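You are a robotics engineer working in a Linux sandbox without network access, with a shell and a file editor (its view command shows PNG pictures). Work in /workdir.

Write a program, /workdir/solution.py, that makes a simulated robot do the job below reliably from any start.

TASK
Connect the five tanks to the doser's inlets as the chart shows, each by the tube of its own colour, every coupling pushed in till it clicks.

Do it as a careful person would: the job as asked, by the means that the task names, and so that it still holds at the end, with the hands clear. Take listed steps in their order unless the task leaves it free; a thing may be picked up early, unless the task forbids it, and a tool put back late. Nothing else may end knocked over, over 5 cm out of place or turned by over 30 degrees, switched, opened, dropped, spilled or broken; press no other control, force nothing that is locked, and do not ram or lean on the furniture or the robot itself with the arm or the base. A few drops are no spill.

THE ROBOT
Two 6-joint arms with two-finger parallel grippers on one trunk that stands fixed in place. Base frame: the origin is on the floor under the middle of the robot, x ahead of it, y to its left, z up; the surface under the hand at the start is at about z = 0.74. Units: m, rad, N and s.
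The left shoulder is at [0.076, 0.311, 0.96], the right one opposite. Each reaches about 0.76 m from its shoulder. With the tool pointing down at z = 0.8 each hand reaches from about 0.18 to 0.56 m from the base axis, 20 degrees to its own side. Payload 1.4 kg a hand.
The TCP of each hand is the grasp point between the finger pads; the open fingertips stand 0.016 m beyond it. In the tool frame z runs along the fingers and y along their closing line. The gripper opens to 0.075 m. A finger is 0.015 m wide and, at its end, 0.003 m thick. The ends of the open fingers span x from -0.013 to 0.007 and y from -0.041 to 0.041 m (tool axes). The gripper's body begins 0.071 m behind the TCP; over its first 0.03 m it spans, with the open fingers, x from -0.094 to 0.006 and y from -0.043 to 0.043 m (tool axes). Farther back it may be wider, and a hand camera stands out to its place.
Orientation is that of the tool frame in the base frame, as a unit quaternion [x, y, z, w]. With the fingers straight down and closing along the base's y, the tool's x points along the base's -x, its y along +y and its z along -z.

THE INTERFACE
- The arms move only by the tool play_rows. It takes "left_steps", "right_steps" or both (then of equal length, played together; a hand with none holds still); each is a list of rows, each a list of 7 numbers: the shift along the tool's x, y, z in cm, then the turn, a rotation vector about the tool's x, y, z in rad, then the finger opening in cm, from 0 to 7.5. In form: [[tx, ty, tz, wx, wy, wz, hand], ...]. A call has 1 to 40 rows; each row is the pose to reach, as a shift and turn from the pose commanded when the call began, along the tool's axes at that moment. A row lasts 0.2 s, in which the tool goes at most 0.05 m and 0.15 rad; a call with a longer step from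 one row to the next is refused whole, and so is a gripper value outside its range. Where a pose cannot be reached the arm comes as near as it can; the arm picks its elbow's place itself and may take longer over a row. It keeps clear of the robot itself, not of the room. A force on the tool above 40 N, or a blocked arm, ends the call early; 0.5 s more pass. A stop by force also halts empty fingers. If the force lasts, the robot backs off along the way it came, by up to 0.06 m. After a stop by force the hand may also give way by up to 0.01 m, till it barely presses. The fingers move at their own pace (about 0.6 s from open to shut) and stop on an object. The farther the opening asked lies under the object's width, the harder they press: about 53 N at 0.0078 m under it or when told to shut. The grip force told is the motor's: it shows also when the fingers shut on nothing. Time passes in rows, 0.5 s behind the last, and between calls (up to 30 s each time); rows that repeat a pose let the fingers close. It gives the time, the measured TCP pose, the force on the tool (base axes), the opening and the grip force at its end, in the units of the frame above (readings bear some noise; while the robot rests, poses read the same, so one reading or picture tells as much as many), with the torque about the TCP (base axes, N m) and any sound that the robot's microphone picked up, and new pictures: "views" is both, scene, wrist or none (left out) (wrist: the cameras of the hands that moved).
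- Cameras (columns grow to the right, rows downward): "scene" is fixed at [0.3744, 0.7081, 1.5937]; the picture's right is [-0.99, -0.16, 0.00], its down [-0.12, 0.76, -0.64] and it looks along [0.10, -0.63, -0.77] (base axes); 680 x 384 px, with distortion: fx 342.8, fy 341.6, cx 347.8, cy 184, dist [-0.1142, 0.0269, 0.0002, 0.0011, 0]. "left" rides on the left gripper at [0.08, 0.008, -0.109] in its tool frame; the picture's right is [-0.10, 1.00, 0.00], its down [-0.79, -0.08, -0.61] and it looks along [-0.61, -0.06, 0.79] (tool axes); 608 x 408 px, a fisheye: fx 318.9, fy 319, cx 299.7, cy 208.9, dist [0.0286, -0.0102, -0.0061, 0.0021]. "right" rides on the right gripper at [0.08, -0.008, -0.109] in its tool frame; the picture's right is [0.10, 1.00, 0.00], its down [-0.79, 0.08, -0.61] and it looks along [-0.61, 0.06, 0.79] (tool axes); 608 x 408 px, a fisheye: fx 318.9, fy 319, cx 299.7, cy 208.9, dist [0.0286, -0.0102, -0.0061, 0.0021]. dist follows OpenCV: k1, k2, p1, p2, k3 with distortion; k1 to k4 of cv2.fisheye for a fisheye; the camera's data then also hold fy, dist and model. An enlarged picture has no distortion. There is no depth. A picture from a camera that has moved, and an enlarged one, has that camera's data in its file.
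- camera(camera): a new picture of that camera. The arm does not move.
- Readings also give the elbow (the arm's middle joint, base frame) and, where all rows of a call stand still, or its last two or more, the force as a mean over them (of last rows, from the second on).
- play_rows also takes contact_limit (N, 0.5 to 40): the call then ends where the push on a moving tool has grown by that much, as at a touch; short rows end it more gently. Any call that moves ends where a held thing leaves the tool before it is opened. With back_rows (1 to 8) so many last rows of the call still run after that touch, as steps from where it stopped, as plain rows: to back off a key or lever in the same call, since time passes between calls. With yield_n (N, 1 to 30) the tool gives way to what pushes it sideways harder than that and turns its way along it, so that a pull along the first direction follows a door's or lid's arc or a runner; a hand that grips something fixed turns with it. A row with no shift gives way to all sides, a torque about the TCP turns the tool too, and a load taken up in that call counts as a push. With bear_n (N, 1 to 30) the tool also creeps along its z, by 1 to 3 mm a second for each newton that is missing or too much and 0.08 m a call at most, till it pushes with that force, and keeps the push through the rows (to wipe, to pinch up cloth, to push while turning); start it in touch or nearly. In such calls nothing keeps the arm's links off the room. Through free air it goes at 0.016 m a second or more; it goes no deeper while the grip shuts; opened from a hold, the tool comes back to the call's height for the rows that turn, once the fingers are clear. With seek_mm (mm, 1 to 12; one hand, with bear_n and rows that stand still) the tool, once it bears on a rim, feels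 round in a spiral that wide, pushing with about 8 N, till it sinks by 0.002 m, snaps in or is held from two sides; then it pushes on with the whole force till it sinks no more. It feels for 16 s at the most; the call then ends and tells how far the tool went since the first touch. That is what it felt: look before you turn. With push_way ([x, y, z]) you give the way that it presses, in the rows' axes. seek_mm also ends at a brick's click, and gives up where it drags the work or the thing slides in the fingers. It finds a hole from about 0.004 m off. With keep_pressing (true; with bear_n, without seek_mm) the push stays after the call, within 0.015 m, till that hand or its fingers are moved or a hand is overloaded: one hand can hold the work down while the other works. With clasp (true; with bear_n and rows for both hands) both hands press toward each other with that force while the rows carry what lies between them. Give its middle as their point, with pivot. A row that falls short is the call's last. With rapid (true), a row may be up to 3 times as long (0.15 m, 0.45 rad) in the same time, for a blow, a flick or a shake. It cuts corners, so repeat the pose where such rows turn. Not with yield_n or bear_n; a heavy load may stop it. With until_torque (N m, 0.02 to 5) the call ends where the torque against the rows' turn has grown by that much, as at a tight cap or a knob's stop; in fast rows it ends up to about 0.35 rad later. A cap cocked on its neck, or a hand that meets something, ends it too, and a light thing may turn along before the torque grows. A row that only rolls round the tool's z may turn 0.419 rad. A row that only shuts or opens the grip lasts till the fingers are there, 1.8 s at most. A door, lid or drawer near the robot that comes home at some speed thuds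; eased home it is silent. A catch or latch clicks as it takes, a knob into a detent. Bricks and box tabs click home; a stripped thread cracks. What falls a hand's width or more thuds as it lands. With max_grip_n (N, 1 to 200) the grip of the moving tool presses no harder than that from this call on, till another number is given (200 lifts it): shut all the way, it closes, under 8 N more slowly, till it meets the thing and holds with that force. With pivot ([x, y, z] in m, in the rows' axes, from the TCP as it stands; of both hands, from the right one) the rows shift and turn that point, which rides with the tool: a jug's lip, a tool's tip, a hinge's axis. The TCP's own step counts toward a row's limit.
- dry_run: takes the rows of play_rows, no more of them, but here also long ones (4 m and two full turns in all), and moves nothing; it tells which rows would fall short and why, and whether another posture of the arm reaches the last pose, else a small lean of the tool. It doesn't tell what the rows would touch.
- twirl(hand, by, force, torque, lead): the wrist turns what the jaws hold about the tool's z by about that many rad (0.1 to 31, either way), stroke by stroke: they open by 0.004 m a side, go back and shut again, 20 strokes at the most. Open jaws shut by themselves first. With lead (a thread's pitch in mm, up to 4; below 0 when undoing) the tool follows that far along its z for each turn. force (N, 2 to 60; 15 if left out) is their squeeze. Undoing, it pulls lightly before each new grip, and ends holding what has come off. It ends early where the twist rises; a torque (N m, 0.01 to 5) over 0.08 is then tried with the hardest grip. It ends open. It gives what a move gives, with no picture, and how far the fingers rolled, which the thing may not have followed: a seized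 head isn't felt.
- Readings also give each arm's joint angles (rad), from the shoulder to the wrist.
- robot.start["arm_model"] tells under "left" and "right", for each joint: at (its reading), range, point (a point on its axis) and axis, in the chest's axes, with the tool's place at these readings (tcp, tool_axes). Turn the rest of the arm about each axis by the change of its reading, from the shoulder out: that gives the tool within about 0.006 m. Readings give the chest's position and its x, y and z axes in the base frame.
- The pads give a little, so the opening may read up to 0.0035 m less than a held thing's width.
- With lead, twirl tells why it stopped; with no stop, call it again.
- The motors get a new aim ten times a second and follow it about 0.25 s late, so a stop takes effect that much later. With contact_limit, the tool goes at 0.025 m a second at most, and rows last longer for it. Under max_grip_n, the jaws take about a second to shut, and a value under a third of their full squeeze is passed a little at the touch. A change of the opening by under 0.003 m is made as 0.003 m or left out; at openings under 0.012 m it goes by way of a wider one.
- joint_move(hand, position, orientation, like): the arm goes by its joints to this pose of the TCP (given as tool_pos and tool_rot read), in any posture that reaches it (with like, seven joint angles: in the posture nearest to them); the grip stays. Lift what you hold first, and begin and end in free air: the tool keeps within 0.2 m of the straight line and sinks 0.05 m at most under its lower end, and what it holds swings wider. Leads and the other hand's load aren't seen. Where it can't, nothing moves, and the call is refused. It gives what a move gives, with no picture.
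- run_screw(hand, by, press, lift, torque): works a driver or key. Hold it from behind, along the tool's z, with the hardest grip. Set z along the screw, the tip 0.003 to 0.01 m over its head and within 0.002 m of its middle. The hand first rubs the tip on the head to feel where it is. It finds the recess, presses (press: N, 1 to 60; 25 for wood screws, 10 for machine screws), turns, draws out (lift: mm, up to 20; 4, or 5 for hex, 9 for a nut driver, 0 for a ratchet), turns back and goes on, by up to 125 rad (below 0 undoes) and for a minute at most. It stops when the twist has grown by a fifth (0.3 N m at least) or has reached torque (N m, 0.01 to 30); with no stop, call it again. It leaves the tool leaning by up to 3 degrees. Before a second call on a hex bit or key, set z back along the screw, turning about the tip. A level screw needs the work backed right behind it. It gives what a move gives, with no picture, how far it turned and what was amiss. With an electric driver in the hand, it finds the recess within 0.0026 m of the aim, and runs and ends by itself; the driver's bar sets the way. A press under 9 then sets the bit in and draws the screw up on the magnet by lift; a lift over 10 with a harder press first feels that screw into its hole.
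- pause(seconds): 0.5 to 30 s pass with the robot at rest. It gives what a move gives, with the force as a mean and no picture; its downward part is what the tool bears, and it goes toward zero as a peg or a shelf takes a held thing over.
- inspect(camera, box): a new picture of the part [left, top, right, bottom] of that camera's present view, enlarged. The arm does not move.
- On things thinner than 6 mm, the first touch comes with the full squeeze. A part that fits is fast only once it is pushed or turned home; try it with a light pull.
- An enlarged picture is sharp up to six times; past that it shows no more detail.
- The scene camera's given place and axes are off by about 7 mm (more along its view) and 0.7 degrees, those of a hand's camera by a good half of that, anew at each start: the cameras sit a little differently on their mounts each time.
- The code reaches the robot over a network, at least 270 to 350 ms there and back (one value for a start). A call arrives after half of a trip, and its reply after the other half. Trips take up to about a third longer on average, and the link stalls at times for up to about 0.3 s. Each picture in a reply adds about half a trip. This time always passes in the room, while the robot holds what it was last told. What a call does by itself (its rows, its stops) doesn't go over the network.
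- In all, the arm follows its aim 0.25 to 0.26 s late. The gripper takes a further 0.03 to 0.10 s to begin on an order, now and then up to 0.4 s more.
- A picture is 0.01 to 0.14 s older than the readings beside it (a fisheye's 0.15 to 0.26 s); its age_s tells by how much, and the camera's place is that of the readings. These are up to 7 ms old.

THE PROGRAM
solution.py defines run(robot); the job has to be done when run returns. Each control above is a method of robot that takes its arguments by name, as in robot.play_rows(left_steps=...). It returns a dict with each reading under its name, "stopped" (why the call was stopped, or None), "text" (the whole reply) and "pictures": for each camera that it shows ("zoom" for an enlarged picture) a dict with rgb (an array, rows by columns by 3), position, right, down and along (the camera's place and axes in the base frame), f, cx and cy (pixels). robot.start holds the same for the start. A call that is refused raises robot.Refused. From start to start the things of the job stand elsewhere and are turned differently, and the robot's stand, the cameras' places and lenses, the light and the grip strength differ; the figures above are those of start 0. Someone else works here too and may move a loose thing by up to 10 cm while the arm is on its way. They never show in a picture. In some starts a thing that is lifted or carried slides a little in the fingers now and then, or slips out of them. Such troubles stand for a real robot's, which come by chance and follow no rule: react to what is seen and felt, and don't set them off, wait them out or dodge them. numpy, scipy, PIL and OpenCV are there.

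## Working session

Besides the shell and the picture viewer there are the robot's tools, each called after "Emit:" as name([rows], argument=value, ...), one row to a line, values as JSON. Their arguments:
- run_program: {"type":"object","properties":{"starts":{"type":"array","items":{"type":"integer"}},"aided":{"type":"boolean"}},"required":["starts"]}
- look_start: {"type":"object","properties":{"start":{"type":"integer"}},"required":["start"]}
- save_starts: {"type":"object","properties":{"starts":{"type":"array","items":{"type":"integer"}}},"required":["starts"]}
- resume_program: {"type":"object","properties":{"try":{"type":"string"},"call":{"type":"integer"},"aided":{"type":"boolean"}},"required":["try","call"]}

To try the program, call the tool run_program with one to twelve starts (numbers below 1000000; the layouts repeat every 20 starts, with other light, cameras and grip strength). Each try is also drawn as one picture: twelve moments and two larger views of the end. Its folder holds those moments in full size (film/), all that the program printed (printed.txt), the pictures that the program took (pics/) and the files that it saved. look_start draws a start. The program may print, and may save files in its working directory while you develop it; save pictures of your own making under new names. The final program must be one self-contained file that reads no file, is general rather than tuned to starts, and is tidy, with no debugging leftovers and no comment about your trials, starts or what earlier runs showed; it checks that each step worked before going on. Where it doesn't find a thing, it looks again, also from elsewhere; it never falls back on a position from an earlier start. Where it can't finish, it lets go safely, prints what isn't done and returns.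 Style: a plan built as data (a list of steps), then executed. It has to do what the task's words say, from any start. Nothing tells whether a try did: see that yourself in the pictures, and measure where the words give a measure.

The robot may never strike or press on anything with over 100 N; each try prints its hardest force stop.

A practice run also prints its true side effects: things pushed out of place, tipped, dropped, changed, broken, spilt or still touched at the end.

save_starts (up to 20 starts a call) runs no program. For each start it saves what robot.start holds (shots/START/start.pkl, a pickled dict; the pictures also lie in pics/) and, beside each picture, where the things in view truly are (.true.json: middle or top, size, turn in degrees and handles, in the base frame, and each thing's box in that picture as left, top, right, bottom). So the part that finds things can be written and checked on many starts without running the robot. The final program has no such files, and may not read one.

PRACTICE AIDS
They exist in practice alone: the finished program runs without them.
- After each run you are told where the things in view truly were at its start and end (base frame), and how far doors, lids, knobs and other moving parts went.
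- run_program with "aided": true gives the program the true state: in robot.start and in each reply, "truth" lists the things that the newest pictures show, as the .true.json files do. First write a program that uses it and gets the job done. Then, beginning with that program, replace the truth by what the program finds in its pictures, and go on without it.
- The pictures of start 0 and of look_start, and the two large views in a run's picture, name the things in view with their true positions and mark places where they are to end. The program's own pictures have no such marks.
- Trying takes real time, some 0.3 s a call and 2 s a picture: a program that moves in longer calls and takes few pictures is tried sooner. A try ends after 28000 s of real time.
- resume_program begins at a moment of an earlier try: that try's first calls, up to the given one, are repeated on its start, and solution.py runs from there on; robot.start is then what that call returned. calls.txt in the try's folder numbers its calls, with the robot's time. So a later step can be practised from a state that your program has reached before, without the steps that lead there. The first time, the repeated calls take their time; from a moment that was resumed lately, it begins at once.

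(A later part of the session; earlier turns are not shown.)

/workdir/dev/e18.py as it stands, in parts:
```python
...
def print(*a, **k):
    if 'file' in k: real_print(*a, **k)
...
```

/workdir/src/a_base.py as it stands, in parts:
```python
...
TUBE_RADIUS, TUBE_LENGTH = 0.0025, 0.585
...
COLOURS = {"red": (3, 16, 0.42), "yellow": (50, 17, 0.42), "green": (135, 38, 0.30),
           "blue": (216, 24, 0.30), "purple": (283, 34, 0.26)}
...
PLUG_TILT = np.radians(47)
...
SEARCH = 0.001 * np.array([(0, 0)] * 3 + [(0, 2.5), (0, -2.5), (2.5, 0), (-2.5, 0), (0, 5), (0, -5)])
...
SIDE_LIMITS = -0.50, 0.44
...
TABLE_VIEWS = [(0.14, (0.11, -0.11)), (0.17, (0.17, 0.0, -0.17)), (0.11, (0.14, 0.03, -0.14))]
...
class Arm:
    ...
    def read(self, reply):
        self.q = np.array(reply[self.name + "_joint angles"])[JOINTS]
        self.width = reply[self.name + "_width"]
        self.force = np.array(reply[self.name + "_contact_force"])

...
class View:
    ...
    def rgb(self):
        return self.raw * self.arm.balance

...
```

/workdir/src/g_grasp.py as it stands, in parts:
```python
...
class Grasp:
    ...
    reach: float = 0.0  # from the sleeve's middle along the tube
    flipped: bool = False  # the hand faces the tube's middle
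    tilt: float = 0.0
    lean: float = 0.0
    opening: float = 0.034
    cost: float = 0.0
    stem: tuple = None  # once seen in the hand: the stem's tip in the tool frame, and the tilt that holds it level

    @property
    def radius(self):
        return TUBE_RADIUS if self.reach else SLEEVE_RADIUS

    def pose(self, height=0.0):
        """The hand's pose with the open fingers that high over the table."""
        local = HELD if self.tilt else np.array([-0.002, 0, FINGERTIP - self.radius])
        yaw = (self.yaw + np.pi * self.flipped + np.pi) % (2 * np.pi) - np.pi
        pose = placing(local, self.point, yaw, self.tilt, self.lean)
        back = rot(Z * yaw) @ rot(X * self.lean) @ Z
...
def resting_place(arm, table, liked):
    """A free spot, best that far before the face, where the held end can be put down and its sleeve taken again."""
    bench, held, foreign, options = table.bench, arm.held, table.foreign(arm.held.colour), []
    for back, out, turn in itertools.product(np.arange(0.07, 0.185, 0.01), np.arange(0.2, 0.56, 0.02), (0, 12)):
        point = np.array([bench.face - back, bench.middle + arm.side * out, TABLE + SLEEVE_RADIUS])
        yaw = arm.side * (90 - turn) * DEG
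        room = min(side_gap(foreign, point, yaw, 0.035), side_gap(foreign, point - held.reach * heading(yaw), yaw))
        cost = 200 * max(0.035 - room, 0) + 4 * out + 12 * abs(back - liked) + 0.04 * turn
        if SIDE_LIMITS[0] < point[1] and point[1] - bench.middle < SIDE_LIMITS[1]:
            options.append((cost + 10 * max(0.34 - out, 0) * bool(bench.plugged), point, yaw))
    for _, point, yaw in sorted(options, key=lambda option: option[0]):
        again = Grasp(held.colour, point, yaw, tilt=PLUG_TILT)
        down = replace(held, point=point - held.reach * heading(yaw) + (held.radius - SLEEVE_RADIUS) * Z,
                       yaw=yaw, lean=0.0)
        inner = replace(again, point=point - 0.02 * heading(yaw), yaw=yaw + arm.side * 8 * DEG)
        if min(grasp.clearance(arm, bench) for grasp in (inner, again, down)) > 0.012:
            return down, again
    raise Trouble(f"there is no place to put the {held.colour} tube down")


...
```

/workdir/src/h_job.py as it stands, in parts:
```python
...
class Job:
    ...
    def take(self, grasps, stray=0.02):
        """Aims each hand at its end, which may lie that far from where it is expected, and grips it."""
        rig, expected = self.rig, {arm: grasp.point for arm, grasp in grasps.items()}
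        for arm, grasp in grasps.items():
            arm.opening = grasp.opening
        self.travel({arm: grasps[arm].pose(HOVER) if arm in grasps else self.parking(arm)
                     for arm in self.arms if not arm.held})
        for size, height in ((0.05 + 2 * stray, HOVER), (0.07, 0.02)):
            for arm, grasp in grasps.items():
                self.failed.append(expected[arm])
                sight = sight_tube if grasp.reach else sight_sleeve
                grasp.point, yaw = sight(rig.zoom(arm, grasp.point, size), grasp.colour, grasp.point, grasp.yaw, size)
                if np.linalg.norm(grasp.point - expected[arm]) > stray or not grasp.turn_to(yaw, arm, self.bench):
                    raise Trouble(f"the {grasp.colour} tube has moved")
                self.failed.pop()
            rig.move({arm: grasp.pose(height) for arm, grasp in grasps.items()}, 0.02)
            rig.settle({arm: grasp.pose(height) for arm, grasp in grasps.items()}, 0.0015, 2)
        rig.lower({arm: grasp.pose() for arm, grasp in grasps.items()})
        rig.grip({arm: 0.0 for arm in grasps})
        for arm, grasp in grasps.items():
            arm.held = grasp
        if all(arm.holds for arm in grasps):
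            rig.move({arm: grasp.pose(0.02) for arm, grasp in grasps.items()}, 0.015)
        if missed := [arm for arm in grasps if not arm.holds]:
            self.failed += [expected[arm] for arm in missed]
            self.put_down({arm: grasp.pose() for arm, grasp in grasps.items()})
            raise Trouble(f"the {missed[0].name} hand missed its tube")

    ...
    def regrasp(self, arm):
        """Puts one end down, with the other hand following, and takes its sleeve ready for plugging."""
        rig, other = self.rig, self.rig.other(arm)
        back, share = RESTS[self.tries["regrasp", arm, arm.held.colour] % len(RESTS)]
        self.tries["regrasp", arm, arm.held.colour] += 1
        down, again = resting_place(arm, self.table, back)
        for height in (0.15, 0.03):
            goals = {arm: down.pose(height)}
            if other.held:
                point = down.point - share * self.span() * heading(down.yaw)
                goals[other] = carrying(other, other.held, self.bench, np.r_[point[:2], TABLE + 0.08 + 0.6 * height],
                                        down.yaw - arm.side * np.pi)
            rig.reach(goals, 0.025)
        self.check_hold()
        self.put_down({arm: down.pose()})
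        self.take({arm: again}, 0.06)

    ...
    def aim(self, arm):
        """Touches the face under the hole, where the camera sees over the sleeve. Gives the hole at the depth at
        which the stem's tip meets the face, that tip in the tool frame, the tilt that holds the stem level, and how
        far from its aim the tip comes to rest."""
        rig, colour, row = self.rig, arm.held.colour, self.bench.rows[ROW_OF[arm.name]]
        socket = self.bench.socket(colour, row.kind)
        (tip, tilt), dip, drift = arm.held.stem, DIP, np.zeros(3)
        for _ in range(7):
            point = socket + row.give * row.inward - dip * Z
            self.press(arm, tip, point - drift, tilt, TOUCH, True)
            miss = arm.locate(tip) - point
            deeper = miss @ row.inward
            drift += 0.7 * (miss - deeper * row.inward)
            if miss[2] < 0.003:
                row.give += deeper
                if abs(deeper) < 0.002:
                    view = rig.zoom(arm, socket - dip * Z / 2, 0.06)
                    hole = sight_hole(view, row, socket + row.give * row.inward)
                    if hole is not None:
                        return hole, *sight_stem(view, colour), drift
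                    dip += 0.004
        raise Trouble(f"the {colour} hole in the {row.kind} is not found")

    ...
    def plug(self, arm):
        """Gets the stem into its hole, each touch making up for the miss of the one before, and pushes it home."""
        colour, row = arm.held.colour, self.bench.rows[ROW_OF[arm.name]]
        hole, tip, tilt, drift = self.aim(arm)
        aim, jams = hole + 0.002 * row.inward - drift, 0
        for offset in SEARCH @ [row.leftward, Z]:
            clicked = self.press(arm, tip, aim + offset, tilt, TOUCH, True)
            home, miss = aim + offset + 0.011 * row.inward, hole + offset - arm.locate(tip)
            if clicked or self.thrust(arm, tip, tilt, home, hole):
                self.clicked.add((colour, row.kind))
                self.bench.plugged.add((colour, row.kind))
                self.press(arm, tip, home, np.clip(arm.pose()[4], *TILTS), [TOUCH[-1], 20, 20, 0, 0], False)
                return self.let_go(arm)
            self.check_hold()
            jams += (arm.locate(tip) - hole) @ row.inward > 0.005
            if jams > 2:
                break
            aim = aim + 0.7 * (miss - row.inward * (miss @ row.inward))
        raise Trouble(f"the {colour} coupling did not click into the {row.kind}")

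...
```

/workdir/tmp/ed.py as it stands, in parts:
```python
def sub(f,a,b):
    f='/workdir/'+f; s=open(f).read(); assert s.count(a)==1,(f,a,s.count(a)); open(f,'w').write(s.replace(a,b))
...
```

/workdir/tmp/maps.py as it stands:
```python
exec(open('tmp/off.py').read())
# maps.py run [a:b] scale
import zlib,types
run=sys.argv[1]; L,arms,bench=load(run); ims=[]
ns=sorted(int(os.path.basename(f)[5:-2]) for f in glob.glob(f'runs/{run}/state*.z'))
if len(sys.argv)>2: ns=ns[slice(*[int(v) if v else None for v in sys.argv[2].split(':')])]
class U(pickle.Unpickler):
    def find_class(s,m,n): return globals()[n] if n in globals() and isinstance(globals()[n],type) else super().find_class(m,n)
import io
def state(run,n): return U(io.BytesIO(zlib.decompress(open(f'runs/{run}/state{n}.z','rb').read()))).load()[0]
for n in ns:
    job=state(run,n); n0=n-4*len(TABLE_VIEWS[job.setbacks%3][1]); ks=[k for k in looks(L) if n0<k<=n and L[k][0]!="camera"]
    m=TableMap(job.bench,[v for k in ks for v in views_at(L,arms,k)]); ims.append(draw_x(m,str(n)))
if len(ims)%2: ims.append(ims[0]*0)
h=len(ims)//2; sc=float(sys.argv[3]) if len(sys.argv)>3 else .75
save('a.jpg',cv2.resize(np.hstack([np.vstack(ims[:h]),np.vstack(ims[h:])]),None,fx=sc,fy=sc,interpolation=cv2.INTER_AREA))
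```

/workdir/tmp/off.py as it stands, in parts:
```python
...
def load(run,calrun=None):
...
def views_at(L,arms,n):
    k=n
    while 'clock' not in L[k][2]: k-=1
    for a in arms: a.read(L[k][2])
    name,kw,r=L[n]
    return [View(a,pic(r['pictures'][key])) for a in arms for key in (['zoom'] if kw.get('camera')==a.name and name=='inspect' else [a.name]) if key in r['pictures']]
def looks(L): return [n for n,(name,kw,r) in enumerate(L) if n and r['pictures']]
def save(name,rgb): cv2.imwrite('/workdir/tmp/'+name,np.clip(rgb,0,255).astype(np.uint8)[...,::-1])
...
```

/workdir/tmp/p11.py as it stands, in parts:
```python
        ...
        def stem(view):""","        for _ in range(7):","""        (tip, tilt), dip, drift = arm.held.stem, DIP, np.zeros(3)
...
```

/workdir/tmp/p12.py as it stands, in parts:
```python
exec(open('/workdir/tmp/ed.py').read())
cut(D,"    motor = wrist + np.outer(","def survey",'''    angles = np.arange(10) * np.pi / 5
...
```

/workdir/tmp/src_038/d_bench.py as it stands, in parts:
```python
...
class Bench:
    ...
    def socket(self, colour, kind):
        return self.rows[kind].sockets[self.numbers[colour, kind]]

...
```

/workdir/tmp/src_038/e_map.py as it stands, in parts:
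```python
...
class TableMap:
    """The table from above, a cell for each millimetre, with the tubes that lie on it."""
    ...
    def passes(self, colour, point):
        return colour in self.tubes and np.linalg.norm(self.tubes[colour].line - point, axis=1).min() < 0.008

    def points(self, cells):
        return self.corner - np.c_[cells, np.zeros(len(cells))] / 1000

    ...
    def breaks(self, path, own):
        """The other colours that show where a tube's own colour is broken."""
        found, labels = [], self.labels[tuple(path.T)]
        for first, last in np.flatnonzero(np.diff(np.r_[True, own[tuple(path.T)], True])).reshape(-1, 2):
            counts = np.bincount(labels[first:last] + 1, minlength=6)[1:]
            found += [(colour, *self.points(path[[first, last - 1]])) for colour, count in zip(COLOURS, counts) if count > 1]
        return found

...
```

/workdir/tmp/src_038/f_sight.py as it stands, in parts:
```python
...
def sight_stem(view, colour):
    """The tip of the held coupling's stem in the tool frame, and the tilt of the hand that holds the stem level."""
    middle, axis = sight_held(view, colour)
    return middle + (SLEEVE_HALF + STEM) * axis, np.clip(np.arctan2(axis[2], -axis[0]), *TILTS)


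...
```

```bash
cd /workdir; python - <<'E'
exec(open('/workdir/tmp/ed.py').read())
f='src/h_job.py'
sub(f,'''        which the stem's tip meets the face, that tip in the tool frame, the tilt that holds the stem level, and how
        far from its aim the tip comes to rest."""''','''        which the stem's tip meets the face, the stem as it is seen then, and how far from its aim the tip comes to
        rest."""''')
sub(f,"return hole, *sight_stem(view, colour), drift","return hole, sight_stem(view, colour), drift")
sub(f,'''        hole, tip, tilt, drift = self.aim(arm)
        aim, jams = hole + 0.002 * row.inward - drift, 0
        for offset in SEARCH @ [row.leftward, Z]:
''','''        hole, stem, drift = self.aim(arm)
        aim, jams, stems = hole + 0.002 * row.inward - drift, 0, [stem]
        # If the two looks at the stem differ, it has slid or a reflection has misled one of them.
        if np.linalg.norm(stem[0] - arm.held.stem[0]) > 0.002:
            stems = sorted([stem, arm.held.stem], key=lambda stem: abs(stem[1] - PLUG_TILT))
        for offset, (tip, tilt) in itertools.product(SEARCH @ [row.leftward, Z], stems):
''')
g='src/g_grasp.py'
sub(g,'''        if SIDE_LIMITS[0] < point[1] and point[1] - bench.middle < SIDE_LIMITS[1]:
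''','''        if SIDE_LIMITS[0] < point[1] < bench.middle + SIDE_LIMITS[1] and not bench.strains(held.colour, point):
''')
sub('src/d_bench.py','''    @property
    def connected(self):''','''    def strains(self, colour, point):
        """Whether the tube would pull at a coupling that is plugged in if its other sleeve lay there."""
        return any(np.linalg.norm(self.socket(colour, kind) - 0.03 * X - point) > TUBE_LENGTH - 0.055
                   for kind in PITCH if (colour, kind) in self.plugged)

    @property
    def connected(self):''')
E
bash tmp/lg.sh 038_start124 425 460 170 | cut -c1-170; bash tmp/lg.sh 038_start120 520 560 200 | cut -c1-200; bash tmp/lg.sh 038_start128 25 42 200 | cut -c1-200
```

```text
[425] == regrasp
[425] resting_place blue [370 465] yaw 90 reach 0 t47 l0 o34 c0.0
[436] sight_sleeve l [369.9 487.5 747.6] 75 true None
[439] sight_sleeve l [369.6 488.3 748.8] 75 true None
[444] grip [('l', 0.0133, ([371.4, 477.1, 755.1]), 47)]
[447] == regrasp
[447] resting_place blue [ 380 -394] yaw -90 reach 0 t47 l0 o34 c0.0
[459] sight_sleeve r [ 460.5 -405.4 745.3] -69 true None
[459] END the blue tube has moved
[460] == lay
[460] laying_place [341.8 396. 747.5]
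[520] == plug
[521] press 7 False 47 aim [518.5 -15.2 778. ] at [518.9 -16.6 779.8] [-9.1 -0.6 1.7]
[522] sight_hole [518.9 -15.6 791. ] [-0. -0.4 1. ]
[522] sight_held [-4.2 0.5 14. ] tilt 46.9 yaw -0.3 at [494.2 -16.1 779.6] true None
[523] press 7 False 47 aim [520.9 -14.7 789.7] at [522.2 -15.6 790.5] [-6.4 -0.5 -0.2]
[524] !! ['heard: snap']
[524] press 24 True 47 aim [531.9 -14.7 789.7] at [530. -13.1 789.5] [-0.5 -0.8 1.5]
[525] press 20 False 47 aim [531.9 -14.7 789.7] at [531.2 -14.9 789.8] [-1.9 -2.1 1.3]
[537] plan_shift 0.0 []
[537] plan_connection ['red [407 333] yaw 91 reach 0 t47 l0 o33 c-0.2', 'red [ 464 -246] yaw -83 reach 0 t0 l10 o32 c0.5'] 
[537] == take
[540] sight_sleeve TROUBLE the red coupling is not seen where it was
[540] END the red coupling is not seen where it was
[554] plan_shift 0.0 []
[554] plan_connection ['red [409 331] yaw 91 reach 0 t0 l-0 o33 c3.0', 'red [ 464 -246] yaw -83 reach 0 t0 l10 o32 c0.5'] 
[554] == take
[557] sight_sleeve l [405.7 333.3 746.2] 93 true None
[558] sight_sleeve r [ 464.9 -247.6 746.9] -84 true None
[25] plan_shift 13.7 [] ['yellow [431 103] yaw 82 reach 4 t0 l-25 o13 c2.8'] [394.5 274.5] 88
[25] == take
[28] sight_tube l [ 1.3 -0.2 0. ] -7
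[30] sight_tube l [ 0.2 -0.1 0. ] 0
[35] grip [('l', 0.0, ([424.7, 102.1, 762.3]), 0)]
[41] END the left hand missed its tube
```

```bash
cd /workdir; sed -i 's/self.take({arm: again}, 0.06)/self.take({arm: again}, 0.085)/; s/((0.05 + 2 \* stray, HOVER), (0.07, 0.02))/((min(0.05 + 2 * stray, 0.19), HOVER), (0.07, 0.02))/' src/h_job.py; ./mk.sh dev/wrap.py dev/e18.py; rm -rf tmp/src_040; cp -r src tmp/src_040
```

```text
built
```

Emit:
run_program(starts=[141,143,144,146,147,148,129,138,161,167])

```text
start 141: the program ran to its end; ended at 1517 s after 899 calls; force stops 1, the hardest at 40 N; side effects: none; picture: runs/040_start141/film.png
truly, at the start (base frame, m): green tube middle [0.412, 0.091, 0.75]; green coupling middle [0.446, 0.379, 0.747], turned -174.0 degrees; green coupling middle [0.337, -0.192, 0.747], turned 162.0 degrees; yellow tube middle [0.387, 0.153, 0.744]; yellow coupling middle [0.38, 0.441, 0.752], turned -11.0 degrees; yellow coupling middle [0.406, -0.138, 0.747], turned 0.0 degrees; blue tube middle [0.275, 0.147, 0.743]; blue coupling middle [0.276, 0.441, 0.747], turned 0.0 degrees; blue coupling middle [0.274, -0.146, 0.747], turned 0.0 degrees; red tube middle [0.409, 0.236, 0.744]; red coupling middle [0.431, 0.528, 0.748], turned -10.0 degrees; red coupling middle [0.418, -0.057, 0.747], turned 5.0 degrees; purple tube middle [0.388, 0.318, 0.744]; purple coupling middle [0.373, 0.61, 0.748], turned 1.0 degrees; purple coupling middle [0.436, 0.032, 0.748], turned 20.0 degrees; filter column middle [0.338, -0.629, 0.782], turned -180.0 degrees
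truly, at the end (base frame, m): green tube middle [0.326, 0.279, 0.764]; green coupling middle [0.444, 0.469, 0.79], turned -90.0 degrees; green coupling middle [0.444, 0.085, 0.79], turned 90.0 degrees; yellow tube middle [0.309, 0.268, 0.762]; yellow coupling middle [0.444, 0.417, 0.79], turned -90.0 degrees; yellow coupling middle [0.444, 0.135, 0.79], turned 90.0 degrees; blue tube middle [0.322, 0.176, 0.769]; blue coupling middle [0.444, 0.365, 0.79], turned -90.0 degrees; blue coupling middle [0.444, -0.015, 0.79], turned 90.0 degrees; red tube middle [0.324, 0.125, 0.768]; red coupling middle [0.444, 0.313, 0.79], turned -90.0 degrees; red coupling middle [0.444, -0.065, 0.79], turned 90.0 degrees; purple tube middle [0.303, 0.146, 0.759]; purple coupling middle [0.444, 0.261, 0.79], turned -90.0 degrees; purple coupling middle [0.444, 0.035, 0.79], turned 90.0 degrees; filter column middle [0.338, -0.629, 0.782], turned -180.0 degrees
5 899 Wl Wl sy sy sy [186 take: the left hand missed its tube] Wl sr sy sp sg p P P g P P y P P r P P b P P

start 143: the program ran to its end; ended at 1270 s after 812 calls; force stops 0; side effects: none; picture: runs/040_start143/film.png
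truly, at the start (base frame, m): green tube middle [0.411, -0.051, 0.744]; green coupling middle [0.373, 0.239, 0.747], turned 3.0 degrees; green coupling middle [0.434, -0.34, 0.747], turned -4.0 degrees; yellow tube middle [0.488, 0.04, 0.746]; yellow coupling middle [0.477, 0.332, 0.748], turned 6.0 degrees; yellow coupling middle [0.482, -0.253, 0.748], turned -2.0 degrees; blue tube middle [0.32, 0.04, 0.743]; blue coupling middle [0.318, 0.333, 0.747], turned 0.0 degrees; blue coupling middle [0.322, -0.253, 0.747], turned 0.0 degrees; red tube middle [0.491, 0.164, 0.745]; red coupling middle [0.502, 0.456, 0.748], turned -3.0 degrees; red coupling middle [0.47, -0.127, 0.748], turned -8.0 degrees; purple tube middle [0.424, 0.038, 0.743]; purple coupling middle [0.446, 0.328, 0.747], turned 1.0 degrees; purple coupling middle [0.38, -0.25, 0.747], turned -7.0 degrees
truly, at the end (base frame, m): green tube middle [0.375, 0.127, 0.767]; green coupling middle [0.494, 0.319, 0.79], turned -90.0 degrees; green coupling middle [0.494, -0.065, 0.79], turned 90.0 degrees; yellow tube middle [0.359, 0.126, 0.76]; yellow coupling middle [0.494, 0.267, 0.79], turned -90.0 degrees; yellow coupling middle [0.494, -0.015, 0.79], turned 90.0 degrees; blue tube middle [0.375, 0.025, 0.762]; blue coupling middle [0.494, 0.215, 0.79], turned -90.0 degrees; blue coupling middle [0.494, -0.165, 0.79], turned 90.0 degrees; red tube middle [0.375, -0.022, 0.765]; red coupling middle [0.494, 0.163, 0.79], turned -90.0 degrees; red coupling middle [0.494, -0.215, 0.79], turned 90.0 degrees; purple tube middle [0.352, 0.003, 0.762]; purple coupling middle [0.494, 0.111, 0.79], turned -91.0 degrees; purple coupling middle [0.494, -0.115, 0.79], turned 90.0 degrees
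5 812 Wr sr Wl sg sp sy sp b P P y P P sr Wl r P P g P P p P P

start 144: the program ran to its end; ended at 952 s after 544 calls; force stops 0; side effects: none; picture: runs/040_start144/film.png
truly, at the start (base frame, m): green tube middle [0.428, -0.006, 0.745]; green coupling middle [0.379, 0.283, 0.748], turned 13.0 degrees; green coupling middle [0.45, -0.298, 0.747], turned 0.0 degrees; yellow tube middle [0.459, 0.142, 0.743]; yellow coupling middle [0.46, 0.431, 0.747], turned -12.0 degrees; yellow coupling middle [0.465, -0.15, 0.747], turned -4.0 degrees; blue tube middle [0.45, 0.014, 0.744]; blue coupling middle [0.496, 0.302, 0.747], turned -3.0 degrees; blue coupling middle [0.397, -0.273, 0.747], turned -9.0 degrees; red tube middle [0.395, 0.105, 0.743]; red coupling middle [0.394, 0.398, 0.747], turned 3.0 degrees; red coupling middle [0.402, -0.188, 0.747], turned 1.0 degrees; purple tube middle [0.355, 0.09, 0.743]; purple coupling middle [0.361, 0.383, 0.747], turned -1.0 degrees; purple coupling middle [0.35, -0.203, 0.747], turned -1.0 degrees
truly, at the end (base frame, m): green tube middle [0.375, 0.177, 0.766]; green coupling middle [0.494, 0.369, 0.79], turned -90.0 degrees; green coupling middle [0.494, -0.015, 0.79], turned 90.0 degrees; yellow tube middle [0.358, 0.173, 0.76]; yellow coupling middle [0.494, 0.317, 0.79], turned -90.0 degrees; yellow coupling middle [0.494, 0.035, 0.79], turned 91.0 degrees; blue tube middle [0.374, 0.075, 0.768]; blue coupling middle [0.494, 0.265, 0.79], turned -90.0 degrees; blue coupling middle [0.494, -0.115, 0.79], turned 90.0 degrees; red tube middle [0.373, 0.026, 0.769]; red coupling middle [0.494, 0.213, 0.79], turned -90.0 degrees; red coupling middle [0.494, -0.165, 0.79], turned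 90.0 degrees; purple tube middle [0.353, 0.05, 0.758]; purple coupling middle [0.494, 0.161, 0.79], turned -90.0 degrees; purple coupling middle [0.494, -0.065, 0.79], turned 90.0 degrees; filter column middle [0.388, -0.729, 0.782], turned -180.0 degrees
5 544 Wl sb p P P sg y P P g P P b P P r P P

start 146: the program ran to its end; ended at 1082 s after 635 calls; force stops 0; side effects: none; picture: runs/040_start146/film.png
truly, at the start (base frame, m): green tube middle [0.402, -0.026, 0.743]; green coupling middle [0.446, 0.262, 0.748], turned -11.0 degrees; green coupling middle [0.383, -0.318, 0.747], turned -4.0 degrees; yellow tube middle [0.432, 0.151, 0.743]; yellow coupling middle [0.426, 0.442, 0.747], turned -1.0 degrees; yellow coupling middle [0.418, -0.14, 0.747], turned -3.0 degrees; blue tube middle [0.268, 0.133, 0.743]; blue coupling middle [0.273, 0.426, 0.747], turned -1.0 degrees; blue coupling middle [0.263, -0.16, 0.747], turned -1.0 degrees; red tube middle [0.397, 0.021, 0.745]; red coupling middle [0.376, 0.308, 0.747], turned -8.0 degrees; red coupling middle [0.463, -0.263, 0.747], turned 10.0 degrees; purple tube middle [0.313, 0.12, 0.743]; purple coupling middle [0.316, 0.413, 0.747], turned 0.0 degrees; purple coupling middle [0.312, -0.173, 0.747], turned 0.0 degrees; filter column middle [0.338, -0.729, 0.782], turned -180.0 degrees
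truly, at the end (base frame, m): green tube middle [0.325, 0.177, 0.764]; green coupling middle [0.444, 0.369, 0.79], turned -89.0 degrees; green coupling middle [0.444, -0.015, 0.79], turned 90.0 degrees; yellow tube middle [0.307, 0.172, 0.762]; yellow coupling middle [0.444, 0.317, 0.79], turned -90.0 degrees; yellow coupling middle [0.444, 0.035, 0.79], turned 91.0 degrees; blue tube middle [0.324, 0.072, 0.769]; blue coupling middle [0.444, 0.265, 0.79], turned -90.0 degrees; blue coupling middle [0.444, -0.115, 0.79], turned 90.0 degrees; red tube middle [0.322, 0.029, 0.769]; red coupling middle [0.444, 0.213, 0.79], turned -90.0 degrees; red coupling middle [0.444, -0.165, 0.79], turned 91.0 degrees; purple tube middle [0.303, 0.053, 0.759]; purple coupling middle [0.444, 0.161, 0.79], turned -90.0 degrees; purple coupling middle [0.444, -0.065, 0.79], turned 90.0 degrees; filter column middle [0.338, -0.729, 0.782], turned -180.0 degrees
5 635 Wl sr sr p P P sy g P P sy y P P b P P r P P

start 147: the program ran to its end; ended at 1411 s after 849 calls; force stops 1, the hardest at 40 N; side effects: none; picture: runs/040_start147/film.png
truly, at the start (base frame, m): green tube middle [0.375, -0.032, 0.744]; green coupling middle [0.425, 0.256, 0.747], turned -13.0 degrees; green coupling middle [0.339, -0.323, 0.747], turned -8.0 degrees; yellow tube middle [0.436, 0.035, 0.743]; yellow coupling middle [0.446, 0.328, 0.747], turned -2.0 degrees; yellow coupling middle [0.429, -0.257, 0.747], turned -1.0 degrees; blue tube middle [0.266, 0.025, 0.743]; blue coupling middle [0.259, 0.318, 0.747], turned 1.0 degrees; blue coupling middle [0.272, -0.268, 0.747], turned 1.0 degrees; red tube middle [0.4, 0.169, 0.744]; red coupling middle [0.46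, 0.456, 0.747], turned -11.0 degrees; red coupling middle [0.337, -0.117, 0.747], turned -17.0 degrees; purple tube middle [0.322, 0.07, 0.743]; purple coupling middle [0.34, 0.363, 0.747], turned -3.0 degrees; purple coupling middle [0.306, -0.222, 0.747], turned -3.0 degrees
truly, at the end (base frame, m): green tube middle [0.325, 0.126, 0.772]; green coupling middle [0.444, 0.319, 0.79], turned 91.0 degrees; green coupling middle [0.444, -0.065, 0.79], turned -90.0 degrees; yellow tube middle [0.308, 0.12, 0.761]; yellow coupling middle [0.444, 0.267, 0.79], turned -90.0 degrees; yellow coupling middle [0.444, -0.015, 0.79], turned 90.0 degrees; blue tube middle [0.323, 0.025, 0.767]; blue coupling middle [0.444, 0.215, 0.79], turned -90.0 degrees; blue coupling middle [0.444, -0.165, 0.79], turned 90.0 degrees; red tube middle [0.324, -0.025, 0.766]; red coupling middle [0.444, 0.163, 0.79], turned -90.0 degrees; red coupling middle [0.444, -0.215, 0.79], turned 90.0 degrees; purple tube middle [0.303, -0.001, 0.759]; purple coupling middle [0.444, 0.111, 0.79], turned -90.0 degrees; purple coupling middle [0.444, -0.115, 0.79], turned 90.0 degrees
5 849 Wl Wl sr sg Wl sg [206 take: the left hand missed its tube] sy sr sy p P P sg y P P r P P b P P g P P

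start 148: the program ran to its end; ended at 1000 s after 603 calls; force stops 0; side effects: none; picture: runs/040_start148/film.png
truly, at the start (base frame, m): green tube middle [0.345, -0.043, 0.744]; green coupling middle [0.339, 0.25, 0.747], turned 1.0 degrees; green coupling middle [0.361, -0.336, 0.748], turned 7.0 degrees; yellow tube middle [0.376, -0.146, 0.743]; yellow coupling middle [0.439, 0.14, 0.747], turned -12.0 degrees; yellow coupling middle [0.314, -0.433, 0.747], turned -12.0 degrees; blue tube middle [0.291, -0.054, 0.743]; blue coupling middle [0.274, 0.238, 0.747], turned 3.0 degrees; blue coupling middle [0.309, -0.347, 0.747], turned 3.0 degrees; red tube middle [0.368, 0.035, 0.744]; red coupling middle [0.372, 0.328, 0.747], turned -1.0 degrees; red coupling middle [0.367, -0.258, 0.748], turned 1.0 degrees; purple tube middle [0.319, 0.097, 0.744]; purple coupling middle [0.304, 0.388, 0.748], turned 0.0 degrees; purple coupling middle [0.401, -0.176, 0.748], turned 34.0 degrees
truly, at the end (base frame, m): green tube middle [0.325, 0.077, 0.767]; green coupling middle [0.444, 0.269, 0.79], turned -90.0 degrees; green coupling middle [0.444, -0.115, 0.79], turned 90.0 degrees; yellow tube middle [0.307, 0.075, 0.761]; yellow coupling middle [0.444, 0.217, 0.79], turned -90.0 degrees; yellow coupling middle [0.444, -0.065, 0.79], turned 90.0 degrees; blue tube middle [0.324, -0.027, 0.765]; blue coupling middle [0.444, 0.165, 0.79], turned -90.0 degrees; blue coupling middle [0.444, -0.215, 0.79], turned 90.0 degrees; red tube middle [0.323, -0.074, 0.766]; red coupling middle [0.444, 0.113, 0.79], turned -90.0 degrees; red coupling middle [0.444, -0.265, 0.79], turned 90.0 degrees; purple tube middle [0.303, -0.049,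 0.758]; purple coupling middle [0.444, 0.061, 0.79], turned -90.0 degrees; purple coupling middle [0.444, -0.165, 0.79], turned 90.0 degrees
5 603 Wl sy p P P b P P sg sy r P P y P P sg g P P

start 129: the program ran to its end; ended at 1032 s after 621 calls; force stops 0; side effects: none; picture: runs/040_start129/film.png
truly, at the start (base frame, m): green tube middle [0.392, 0.04, 0.746]; green coupling middle [0.29, 0.314, 0.747], turned 23.0 degrees; green coupling middle [0.457, -0.244, 0.747], turned 6.0 degrees; yellow tube middle [0.38, 0.054, 0.744]; yellow coupling middle [0.415, 0.343, 0.747], turned 4.0 degrees; yellow coupling middle [0.342, -0.235, 0.747], turned -4.0 degrees; blue tube middle [0.265, 0.11, 0.743]; blue coupling middle [0.259, 0.403, 0.747], turned 1.0 degrees; blue coupling middle [0.271, -0.183, 0.747], turned 1.0 degrees; red tube middle [0.397, 0.252, 0.743]; red coupling middle [0.373, 0.541, 0.747], turned -2.0 degrees; red coupling middle [0.443, -0.037, 0.747], turned 8.0 degrees; purple tube middle [0.344, 0.167, 0.744]; purple coupling middle [0.336, 0.459, 0.747], turned 2.0 degrees; purple coupling middle [0.41, -0.109, 0.748], turned 34.0 degrees; filter column middle [0.338, -0.679, 0.782], turned -180.0 degrees
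truly, at the end (base frame, m): green tube middle [0.328, 0.226, 0.761]; green coupling middle [0.444, 0.419, 0.79], turned -90.0 degrees; green coupling middle [0.444, 0.035, 0.79], turned 90.0 degrees; yellow tube middle [0.309, 0.222, 0.76]; yellow coupling middle [0.444, 0.367, 0.79], turned -90.0 degrees; yellow coupling middle [0.444, 0.085, 0.79], turned 90.0 degrees; blue tube middle [0.323, 0.125, 0.765]; blue coupling middle [0.444, 0.315, 0.79], turned -90.0 degrees; blue coupling middle [0.444, -0.065, 0.79], turned 90.0 degrees; red tube middle [0.325, 0.075, 0.764]; red coupling middle [0.444, 0.263, 0.79], turned -90.0 degrees; red coupling middle [0.444, -0.115, 0.79], turned 90.0 degrees; purple tube middle [0.301, 0.1, 0.762]; purple coupling middle [0.444, 0.211, 0.79], turned -90.0 degrees; purple coupling middle [0.444, -0.015, 0.79], turned 91.0 degrees; filter column middle [0.338, -0.679, 0.782], turned -180.0 degrees
5 621 Wr sy sp g P P y P P r P P b P P p P P

start 138: the program ran to its end; ended at 1318 s after 853 calls; force stops 0; side effects: red feed a on the floor; picture: runs/040_start138/film.png
truly, at the start (base frame, m): green tube middle [0.393, 0.029, 0.744]; green coupling middle [0.377, 0.32, 0.747], turned 4.0 degrees; green coupling middle [0.429, -0.261, 0.747], turned 11.0 degrees; yellow tube middle [0.474, 0.096, 0.743]; yellow coupling middle [0.469, 0.388, 0.747], turned 1.0 degrees; yellow coupling middle [0.479, -0.198, 0.747], turned 1.0 degrees; blue tube middle [0.328, 0.065, 0.743]; blue coupling middle [0.325, 0.358, 0.747], turned 1.0 degrees; blue coupling middle [0.33, -0.228, 0.747], turned 0.0 degrees; red tube middle [0.413, 0.141, 0.748]; red coupling middle [0.313, 0.415, 0.747],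 turned 31.0 degrees; red coupling middle [0.492, -0.141, 0.747], turned 18.0 degrees; purple tube middle [0.39, 0.287, 0.743]; purple coupling middle [0.43, 0.577, 0.747], turned -7.0 degrees; purple coupling middle [0.353, -0.004, 0.747], turned -8.0 degrees; filter column middle [0.388, -0.679, 0.782], turned -180.0 degrees
truly, at the end (base frame, m): green tube middle [0.375, 0.228, 0.768]; green coupling middle [0.494, 0.419, 0.79], turned -89.0 degrees; green coupling middle [0.494, 0.035, 0.79], turned 90.0 degrees; yellow tube middle [0.358, 0.224, 0.761]; yellow coupling middle [0.494, 0.367, 0.79], turned -90.0 degrees; yellow coupling middle [0.494, 0.085, 0.79], turned 91.0 degrees; blue tube middle [0.375, 0.124, 0.762]; blue coupling middle [0.494, 0.315, 0.79], turned -90.0 degrees; blue coupling middle [0.494, -0.065, 0.79], turned 90.0 degrees; red tube middle [0.323, -0.15, 0.019]; red coupling middle [0.116, -0.18, 0.053], turned -56.0 degrees; purple tube middle [0.352, 0.101, 0.76]; purple coupling middle [0.494, 0.211, 0.79], turned -90.0 degrees; purple coupling middle [0.494, -0.015, 0.79], turned 90.0 degrees; filter column middle [0.388, -0.679, 0.782], turned -180.0 degrees; filter column middle [0.388, -0.733, 0.782], turned -180.0 degrees
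4 853 Wr sp sp sr sg sr b P P sp p P P y P P g P P [607 choose: no loose tube is seen] [620 choose: no loose tube is seen] [648 choose: no loose tube is seen] [657 choose: no loose tube is seen] [670 choose: no loose tube is seen] [698 choose: no loose tube is seen] [707 choose: no loose tube is seen] [720 choose: no loose tube is seen] [748 choose: no loose tube is seen] [757 choose: no loose tube is seen] [770 choose: no loose tube is seen] [798 choose: no loose tube is seen] [807 choose: no loose tube is seen] [820 choose: no loose tube is seen] [848 choose: no loose tube is seen]

start 161: the program ran to its end; ended at 1587 s after 937 calls; force stops 0; side effects: none; picture: runs/040_start161/film.png
truly, at the start (base frame, m): green tube middle [0.412, 0.091, 0.75]; green coupling middle [0.446, 0.379, 0.747], turned -174.0 degrees; green coupling middle [0.337, -0.192, 0.747], turned 162.0 degrees; yellow tube middle [0.387, 0.153, 0.744]; yellow coupling middle [0.38, 0.441, 0.752], turned -11.0 degrees; yellow coupling middle [0.406, -0.138, 0.747], turned 0.0 degrees; blue tube middle [0.275, 0.147, 0.743]; blue coupling middle [0.276, 0.441, 0.747], turned 0.0 degrees; blue coupling middle [0.274, -0.146, 0.747], turned 0.0 degrees; red tube middle [0.409, 0.236, 0.744]; red coupling middle [0.431, 0.528, 0.748], turned -10.0 degrees; red coupling middle [0.418, -0.057, 0.747], turned 5.0 degrees; purple tube middle [0.388, 0.318, 0.744]; purple coupling middle [0.373, 0.61, 0.748], turned 1.0 degrees; purple coupling middle [0.436, 0.032, 0.748], turned 20.0 degrees; filter column middle [0.338, -0.629, 0.782], turned -180.0 degrees
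truly, at the end (base frame, m): green tube middle [0.324, 0.278, 0.769]; green coupling middle [0.444, 0.469, 0.79], turned -90.0 degrees; green coupling middle [0.444, 0.085, 0.79], turned 91.0 degrees; yellow tube middle [0.308, 0.272, 0.761]; yellow coupling middle [0.444, 0.417, 0.79], turned -90.0 degrees; yellow coupling middle [0.444, 0.135, 0.79], turned 91.0 degrees; blue tube middle [0.324, 0.175, 0.766]; blue coupling middle [0.444, 0.365, 0.79], turned -90.0 degrees; blue coupling middle [0.444, -0.015, 0.79], turned 90.0 degrees; red tube middle [0.324, 0.126, 0.764]; red coupling middle [0.444, 0.313, 0.79], turned -89.0 degrees; red coupling middle [0.444, -0.065, 0.79], turned 90.0 degrees; purple tube middle [0.303, 0.149, 0.758]; purple coupling middle [0.444, 0.261, 0.79], turned -90.0 degrees; purple coupling middle [0.444, 0.035, 0.79], turned 90.0 degrees; filter column middle [0.338, -0.629, 0.782], turned -180.0 degrees
5 937 Wl sy Wl Wr sy sy [206 take: stopped in row 3 (right hand): the held thing left the tool;] [243 take: the right hand missed its tube] sg sr p P P sr sy r P P sg b P P y P P g P P

start 167: the program ran to its end; ended at 1084 s after 657 calls; force stops 0; side effects: none; picture: runs/040_start167/film.png
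truly, at the start (base frame, m): green tube middle [0.375, -0.032, 0.744]; green coupling middle [0.425, 0.256, 0.747], turned -13.0 degrees; green coupling middle [0.339, -0.323, 0.747], turned -8.0 degrees; yellow tube middle [0.436, 0.035, 0.743]; yellow coupling middle [0.446, 0.328, 0.747], turned -2.0 degrees; yellow coupling middle [0.429, -0.257, 0.747], turned -1.0 degrees; blue tube middle [0.266, 0.025, 0.743]; blue coupling middle [0.259, 0.318, 0.747], turned 1.0 degrees; blue coupling middle [0.272, -0.268, 0.747], turned 1.0 degrees; red tube middle [0.4, 0.169, 0.744]; red coupling middle [0.46, 0.456, 0.747], turned -11.0 degrees; red coupling middle [0.337, -0.117, 0.747], turned -17.0 degrees; purple tube middle [0.322, 0.07, 0.743]; purple coupling middle [0.34, 0.363, 0.747], turned -3.0 degrees; purple coupling middle [0.306, -0.222, 0.747], turned -3.0 degrees
truly, at the end (base frame, m): green tube middle [0.332, 0.122, 0.765]; green coupling middle [0.444, 0.319, 0.79], turned 90.0 degrees; green coupling middle [0.444, -0.065, 0.79], turned -90.0 degrees; yellow tube middle [0.308, 0.123, 0.761]; yellow coupling middle [0.444, 0.267, 0.79], turned -90.0 degrees; yellow coupling middle [0.444, -0.015, 0.79], turned 90.0 degrees; blue tube middle [0.324, 0.026, 0.765]; blue coupling middle [0.444, 0.215, 0.79], turned -90.0 degrees; blue coupling middle [0.444, -0.165, 0.79], turned 90.0 degrees; red tube middle [0.325, -0.026, 0.764]; red coupling middle [0.444, 0.163, 0.79], turned -90.0 degrees; red coupling middle [0.444, -0.215, 0.79], turned 90.0 degrees; purple tube middle [0.301, 0.0, 0.762]; purple coupling middle [0.444, 0.111, 0.79], turned -90.0 degrees; purple coupling middle [0.444, -0.115, 0.79], turned 90.0 degrees
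5 657 Wl sr sy sg g P P y P P r P P b P P p P P
```

```bash
cd /workdir; grep -E "plan_|END|sweeping" runs/040_start138/dev.txt | cut -c1-200 | head -22; python tmp/maps.py 040_start138 0:12 0.52
```

```text
[25] sweeping r red 15 [ 493.3 -114.3  755.1] [ 90.  -0. -33.] [ 455.8 -114.3  756. ]
[47] plan_shift 23.3 [('red', 11)] ['purple [357   1] yaw -99 reach 0 F t0 l-0 o29 c0.4'] [ 344.6 -137.4] 84
[80] plan_shift 52.9 [('red', 10)] ['purple [347 -92] yaw -91 reach 5 F t0 l-0 o12 c3.0'] [ 376.3 -143.4] 90
[114] plan_shift 15.8 [('red', 11)] ['red [439  47] yaw -78 reach 20 F t0 l-10 o18 c4.8'] [371.6  25.5] 84
[148] plan_shift 8.0 [] ['green [380 318] yaw 91 reach 0  t0 l-0 o22 c1.9'] [434.6 438.3] 84
[182] plan_shift 9.0 [('red', 6)] ['red [325 413] yaw 106 reach 0  t0 l-0 o33 c0.0'] [356.5 419.6] 92
[213] plan_shift 3.8 []
[213] plan_connection ['blue [325 354] yaw 91 reach 0  t47 l0 o33 c-1.0', 'blue [ 334 -230] yaw -86 reach 0  t0 l0 o33 c0.0'] rg rp rp
[291] plan_shift 4.6 [] ['purple [407 391] yaw 90 reach 0  t0 l-10 o22 c1.7'] [383.3 404.6] 98
[324] plan_shift 42.5 []
[324] plan_connection ['purple [382 401] yaw 94 reach 0  t47 l0 o25 c-1.0', 'purple [ 370 -178] yaw -86 reach 0  t0 l0 o33 c0.0'] pr rg rp rg rg
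[403] plan_shift 0.4 []
[403] plan_connection ['yellow [471 341] yaw 88 reach 5  t0 l-18 o17 c3.8', 'yellow [ 449 -197] yaw -98 reach 0  t0 l0 o33 c0.0'] 
[505] plan_shift 0.7 []
[505] plan_connection ['green [433 424] yaw 68 reach 0  t0 l-0 o33 c0.0', 'green [ 398 -135] yaw -70 reach 0  t0 l0 o33 c0.0'] 
[607] END no loose tube is seen
[620] END no loose tube is seen
[648] END no loose tube is seen
[657] END no loose tube is seen
[670] END no loose tube is seen
[698] END no loose tube is seen
[707] END no loose tube is seen
```

View /workdir/tmp/a.jpg

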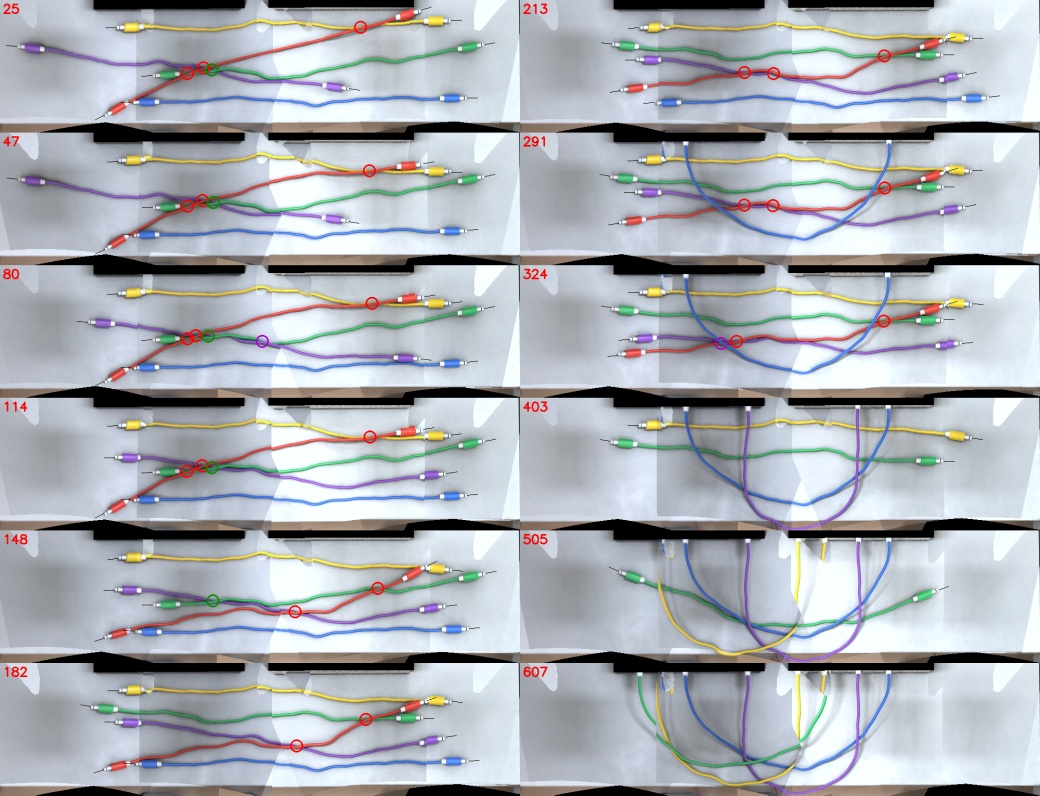

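```bash
cd /workdir; cat > tmp/br.py <<'E'
exec(open('tmp/off.py').read())
import zlib,io
from multiprocessing import Pool
class U(pickle.Unpickler):
    def find_class(s,m,n): return globals()[n] if n in globals() and isinstance(globals()[n],type) else super().find_class(m,n)
def build(run,n,L,arms):
    job=U(io.BytesIO(zlib.decompress(open(f'runs/{run}/state{n}.z','rb').read()))).load()[0]
    n0=n-4*len(TABLE_VIEWS[job.setbacks%3][1]); ks=[k for k in looks(L) if n0<k<=n and L[k][0]!='camera']
    return job,TableMap(job.bench,[v for k in ks for v in views_at(L,arms,k)])
if __name__=='__main__':
    run,n=sys.argv[1],int(sys.argv[2]); L,arms,bench=load(run)
    _b=TableMap.breaks
    def b(self,path,own):
        labels=self.labels[tuple(path.T)]
        for first,last in np.flatnonzero(np.diff(np.r_[True, own[tuple(path.T)], True])).reshape(-1, 2):
            print('rygbp'[self.labels[own][0]],path[first],''.join('.rygbp'[k+1] for k in labels[first:last]))
        return _b(self,path,own)
    TableMap.breaks=b
    job,m=build(run,n,L,arms)
    r,c=map(int,sys.argv[3:5]); im=m.rgb[r-30:r+30,c-70:c+70].clip(0,255).astype(np.uint8)
    save('a.jpg',cv2.resize(im,None,fx=6,fy=6,interpolation=cv2.INTER_NEAREST))
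E
python tmp/br.py 040_start138 324 215 460
```

```text
r [215 456] pbbbbbbbbbp
r [184 739] pbbbbbbp
y [117 388] .bbbbb.
y [137 767] bbbbbbb
g [163 404] bbbbbbb
g [172 747] bbbbbbb
g [172 769] rrrrrrrrrr
p [210 449] bbbbbbbbbb
p [211 486] rrrrrrrrrrrrr
p [229 694] bbbbbb
```

View /workdir/tmp/a.jpg

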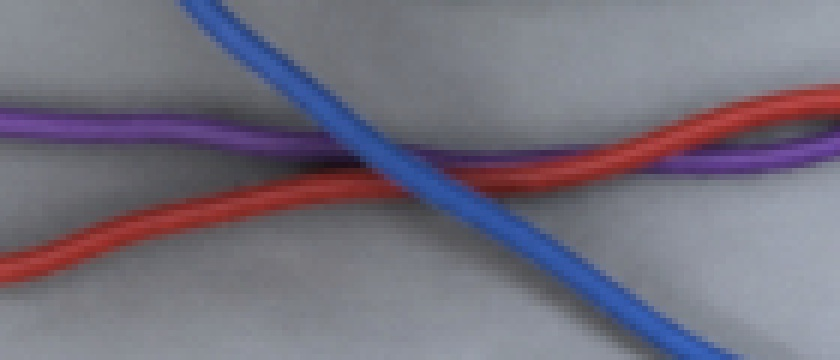

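```bash
cd /workdir; cat > tmp/br2.py <<'E'
__name__='__main__x'
exec(open('tmp/br.py').read())
__name__='__main__'
def one(d):
    cv2.setNumThreads(1)
    run=d[5:]; L,arms,bench=load(run); out=[]
    for n in sorted(int(os.path.basename(f)[5:-2]) for f in glob.glob(d+'/state*.z')):
        S=[]; _b=TableMap.breaks
        def b(self,path,own):
            labels=self.labels[tuple(path.T)]
            for first,last in np.flatnonzero(np.diff(np.r_[True, own[tuple(path.T)], True])).reshape(-1, 2):
                S.append(('rygbp'[self.labels[own][0]],path[first],path[last-1],''.join('.rygbp'[k+1] for k in labels[first:last])))
            return _b(self,path,own)
        TableMap.breaks=b; job,m=build(run,n,L,arms); TableMap.breaks=_b
        for c,p,q,s in S:
            for col in COLOURS:
                if col[0] in s and any(m.passes(col,pt) for pt in m.points(np.array([p,q]))):
                    r,k=(p+q)//2; im=np.pad(m.rgb,((20,20),(40,40),(0,0)))[r:r+40,k:k+80].clip(0,255).astype(np.uint8)
                    out.append((run,n,c,col[0],s,im))
    return out
R=sum(Pool(2).map(one,sorted(glob.glob('runs/03[68]_*')+glob.glob('runs/040_*'))),[])
pickle.dump(R,open('tmp/breaks.pkl','wb'))
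print(sorted(Counter(min(r[4].count(r[3]),10) for r in R).items()))
E
time python tmp/br2.py; python - <<'E'
import pickle,cv2,numpy as np
R=pickle.load(open('/workdir/tmp/breaks.pkl','rb'))
S=[r for r in R if 2<=r[4].count(r[3])<=4]
ims=[]
for k,r in enumerate(S[:36]):
    im=cv2.resize(r[5],None,fx=2.5,fy=2.5); cv2.putText(im,f'{r[3]}>{r[2]} {r[4][:14]}',(2,14),0,.45,(255,255,255),1); ims.append(im)
while len(ims)%6: ims.append(ims[0]*0)
cv2.imwrite('/workdir/tmp/a.jpg',np.vstack([np.hstack(ims[k:k+6]) for k in range(0,len(ims),6)])[...,::-1]); print(len(S))
E
```

```text
Still running in the background as job /tmp/bash_jobs.1000/9d36e892ea72 (pid 11486).
```

View /workdir/tmp/a.jpg

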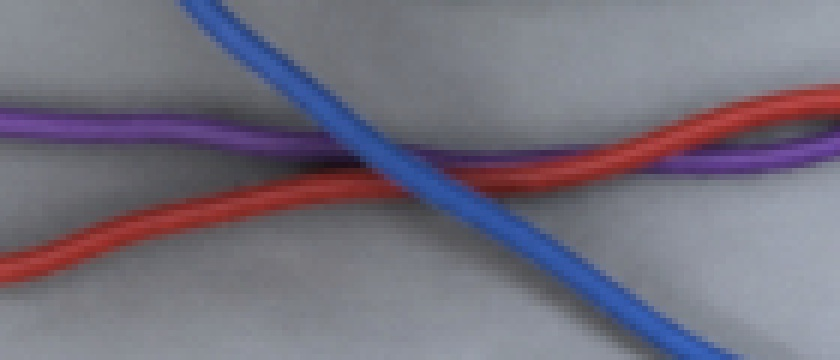

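```bash
cat /tmp/bash_jobs.1000/9d36e892ea72/stdout; tail -3 /tmp/bash_jobs.1000/9d36e892ea72/stderr
```

```text
[(1, 17), (2, 7), (3, 6), (4, 25), (5, 72), (6, 71), (7, 72), (8, 48), (9, 65), (10, 322)]
38
real	11m57.777s
user	21m49.731s
sys	0m29.812s
```

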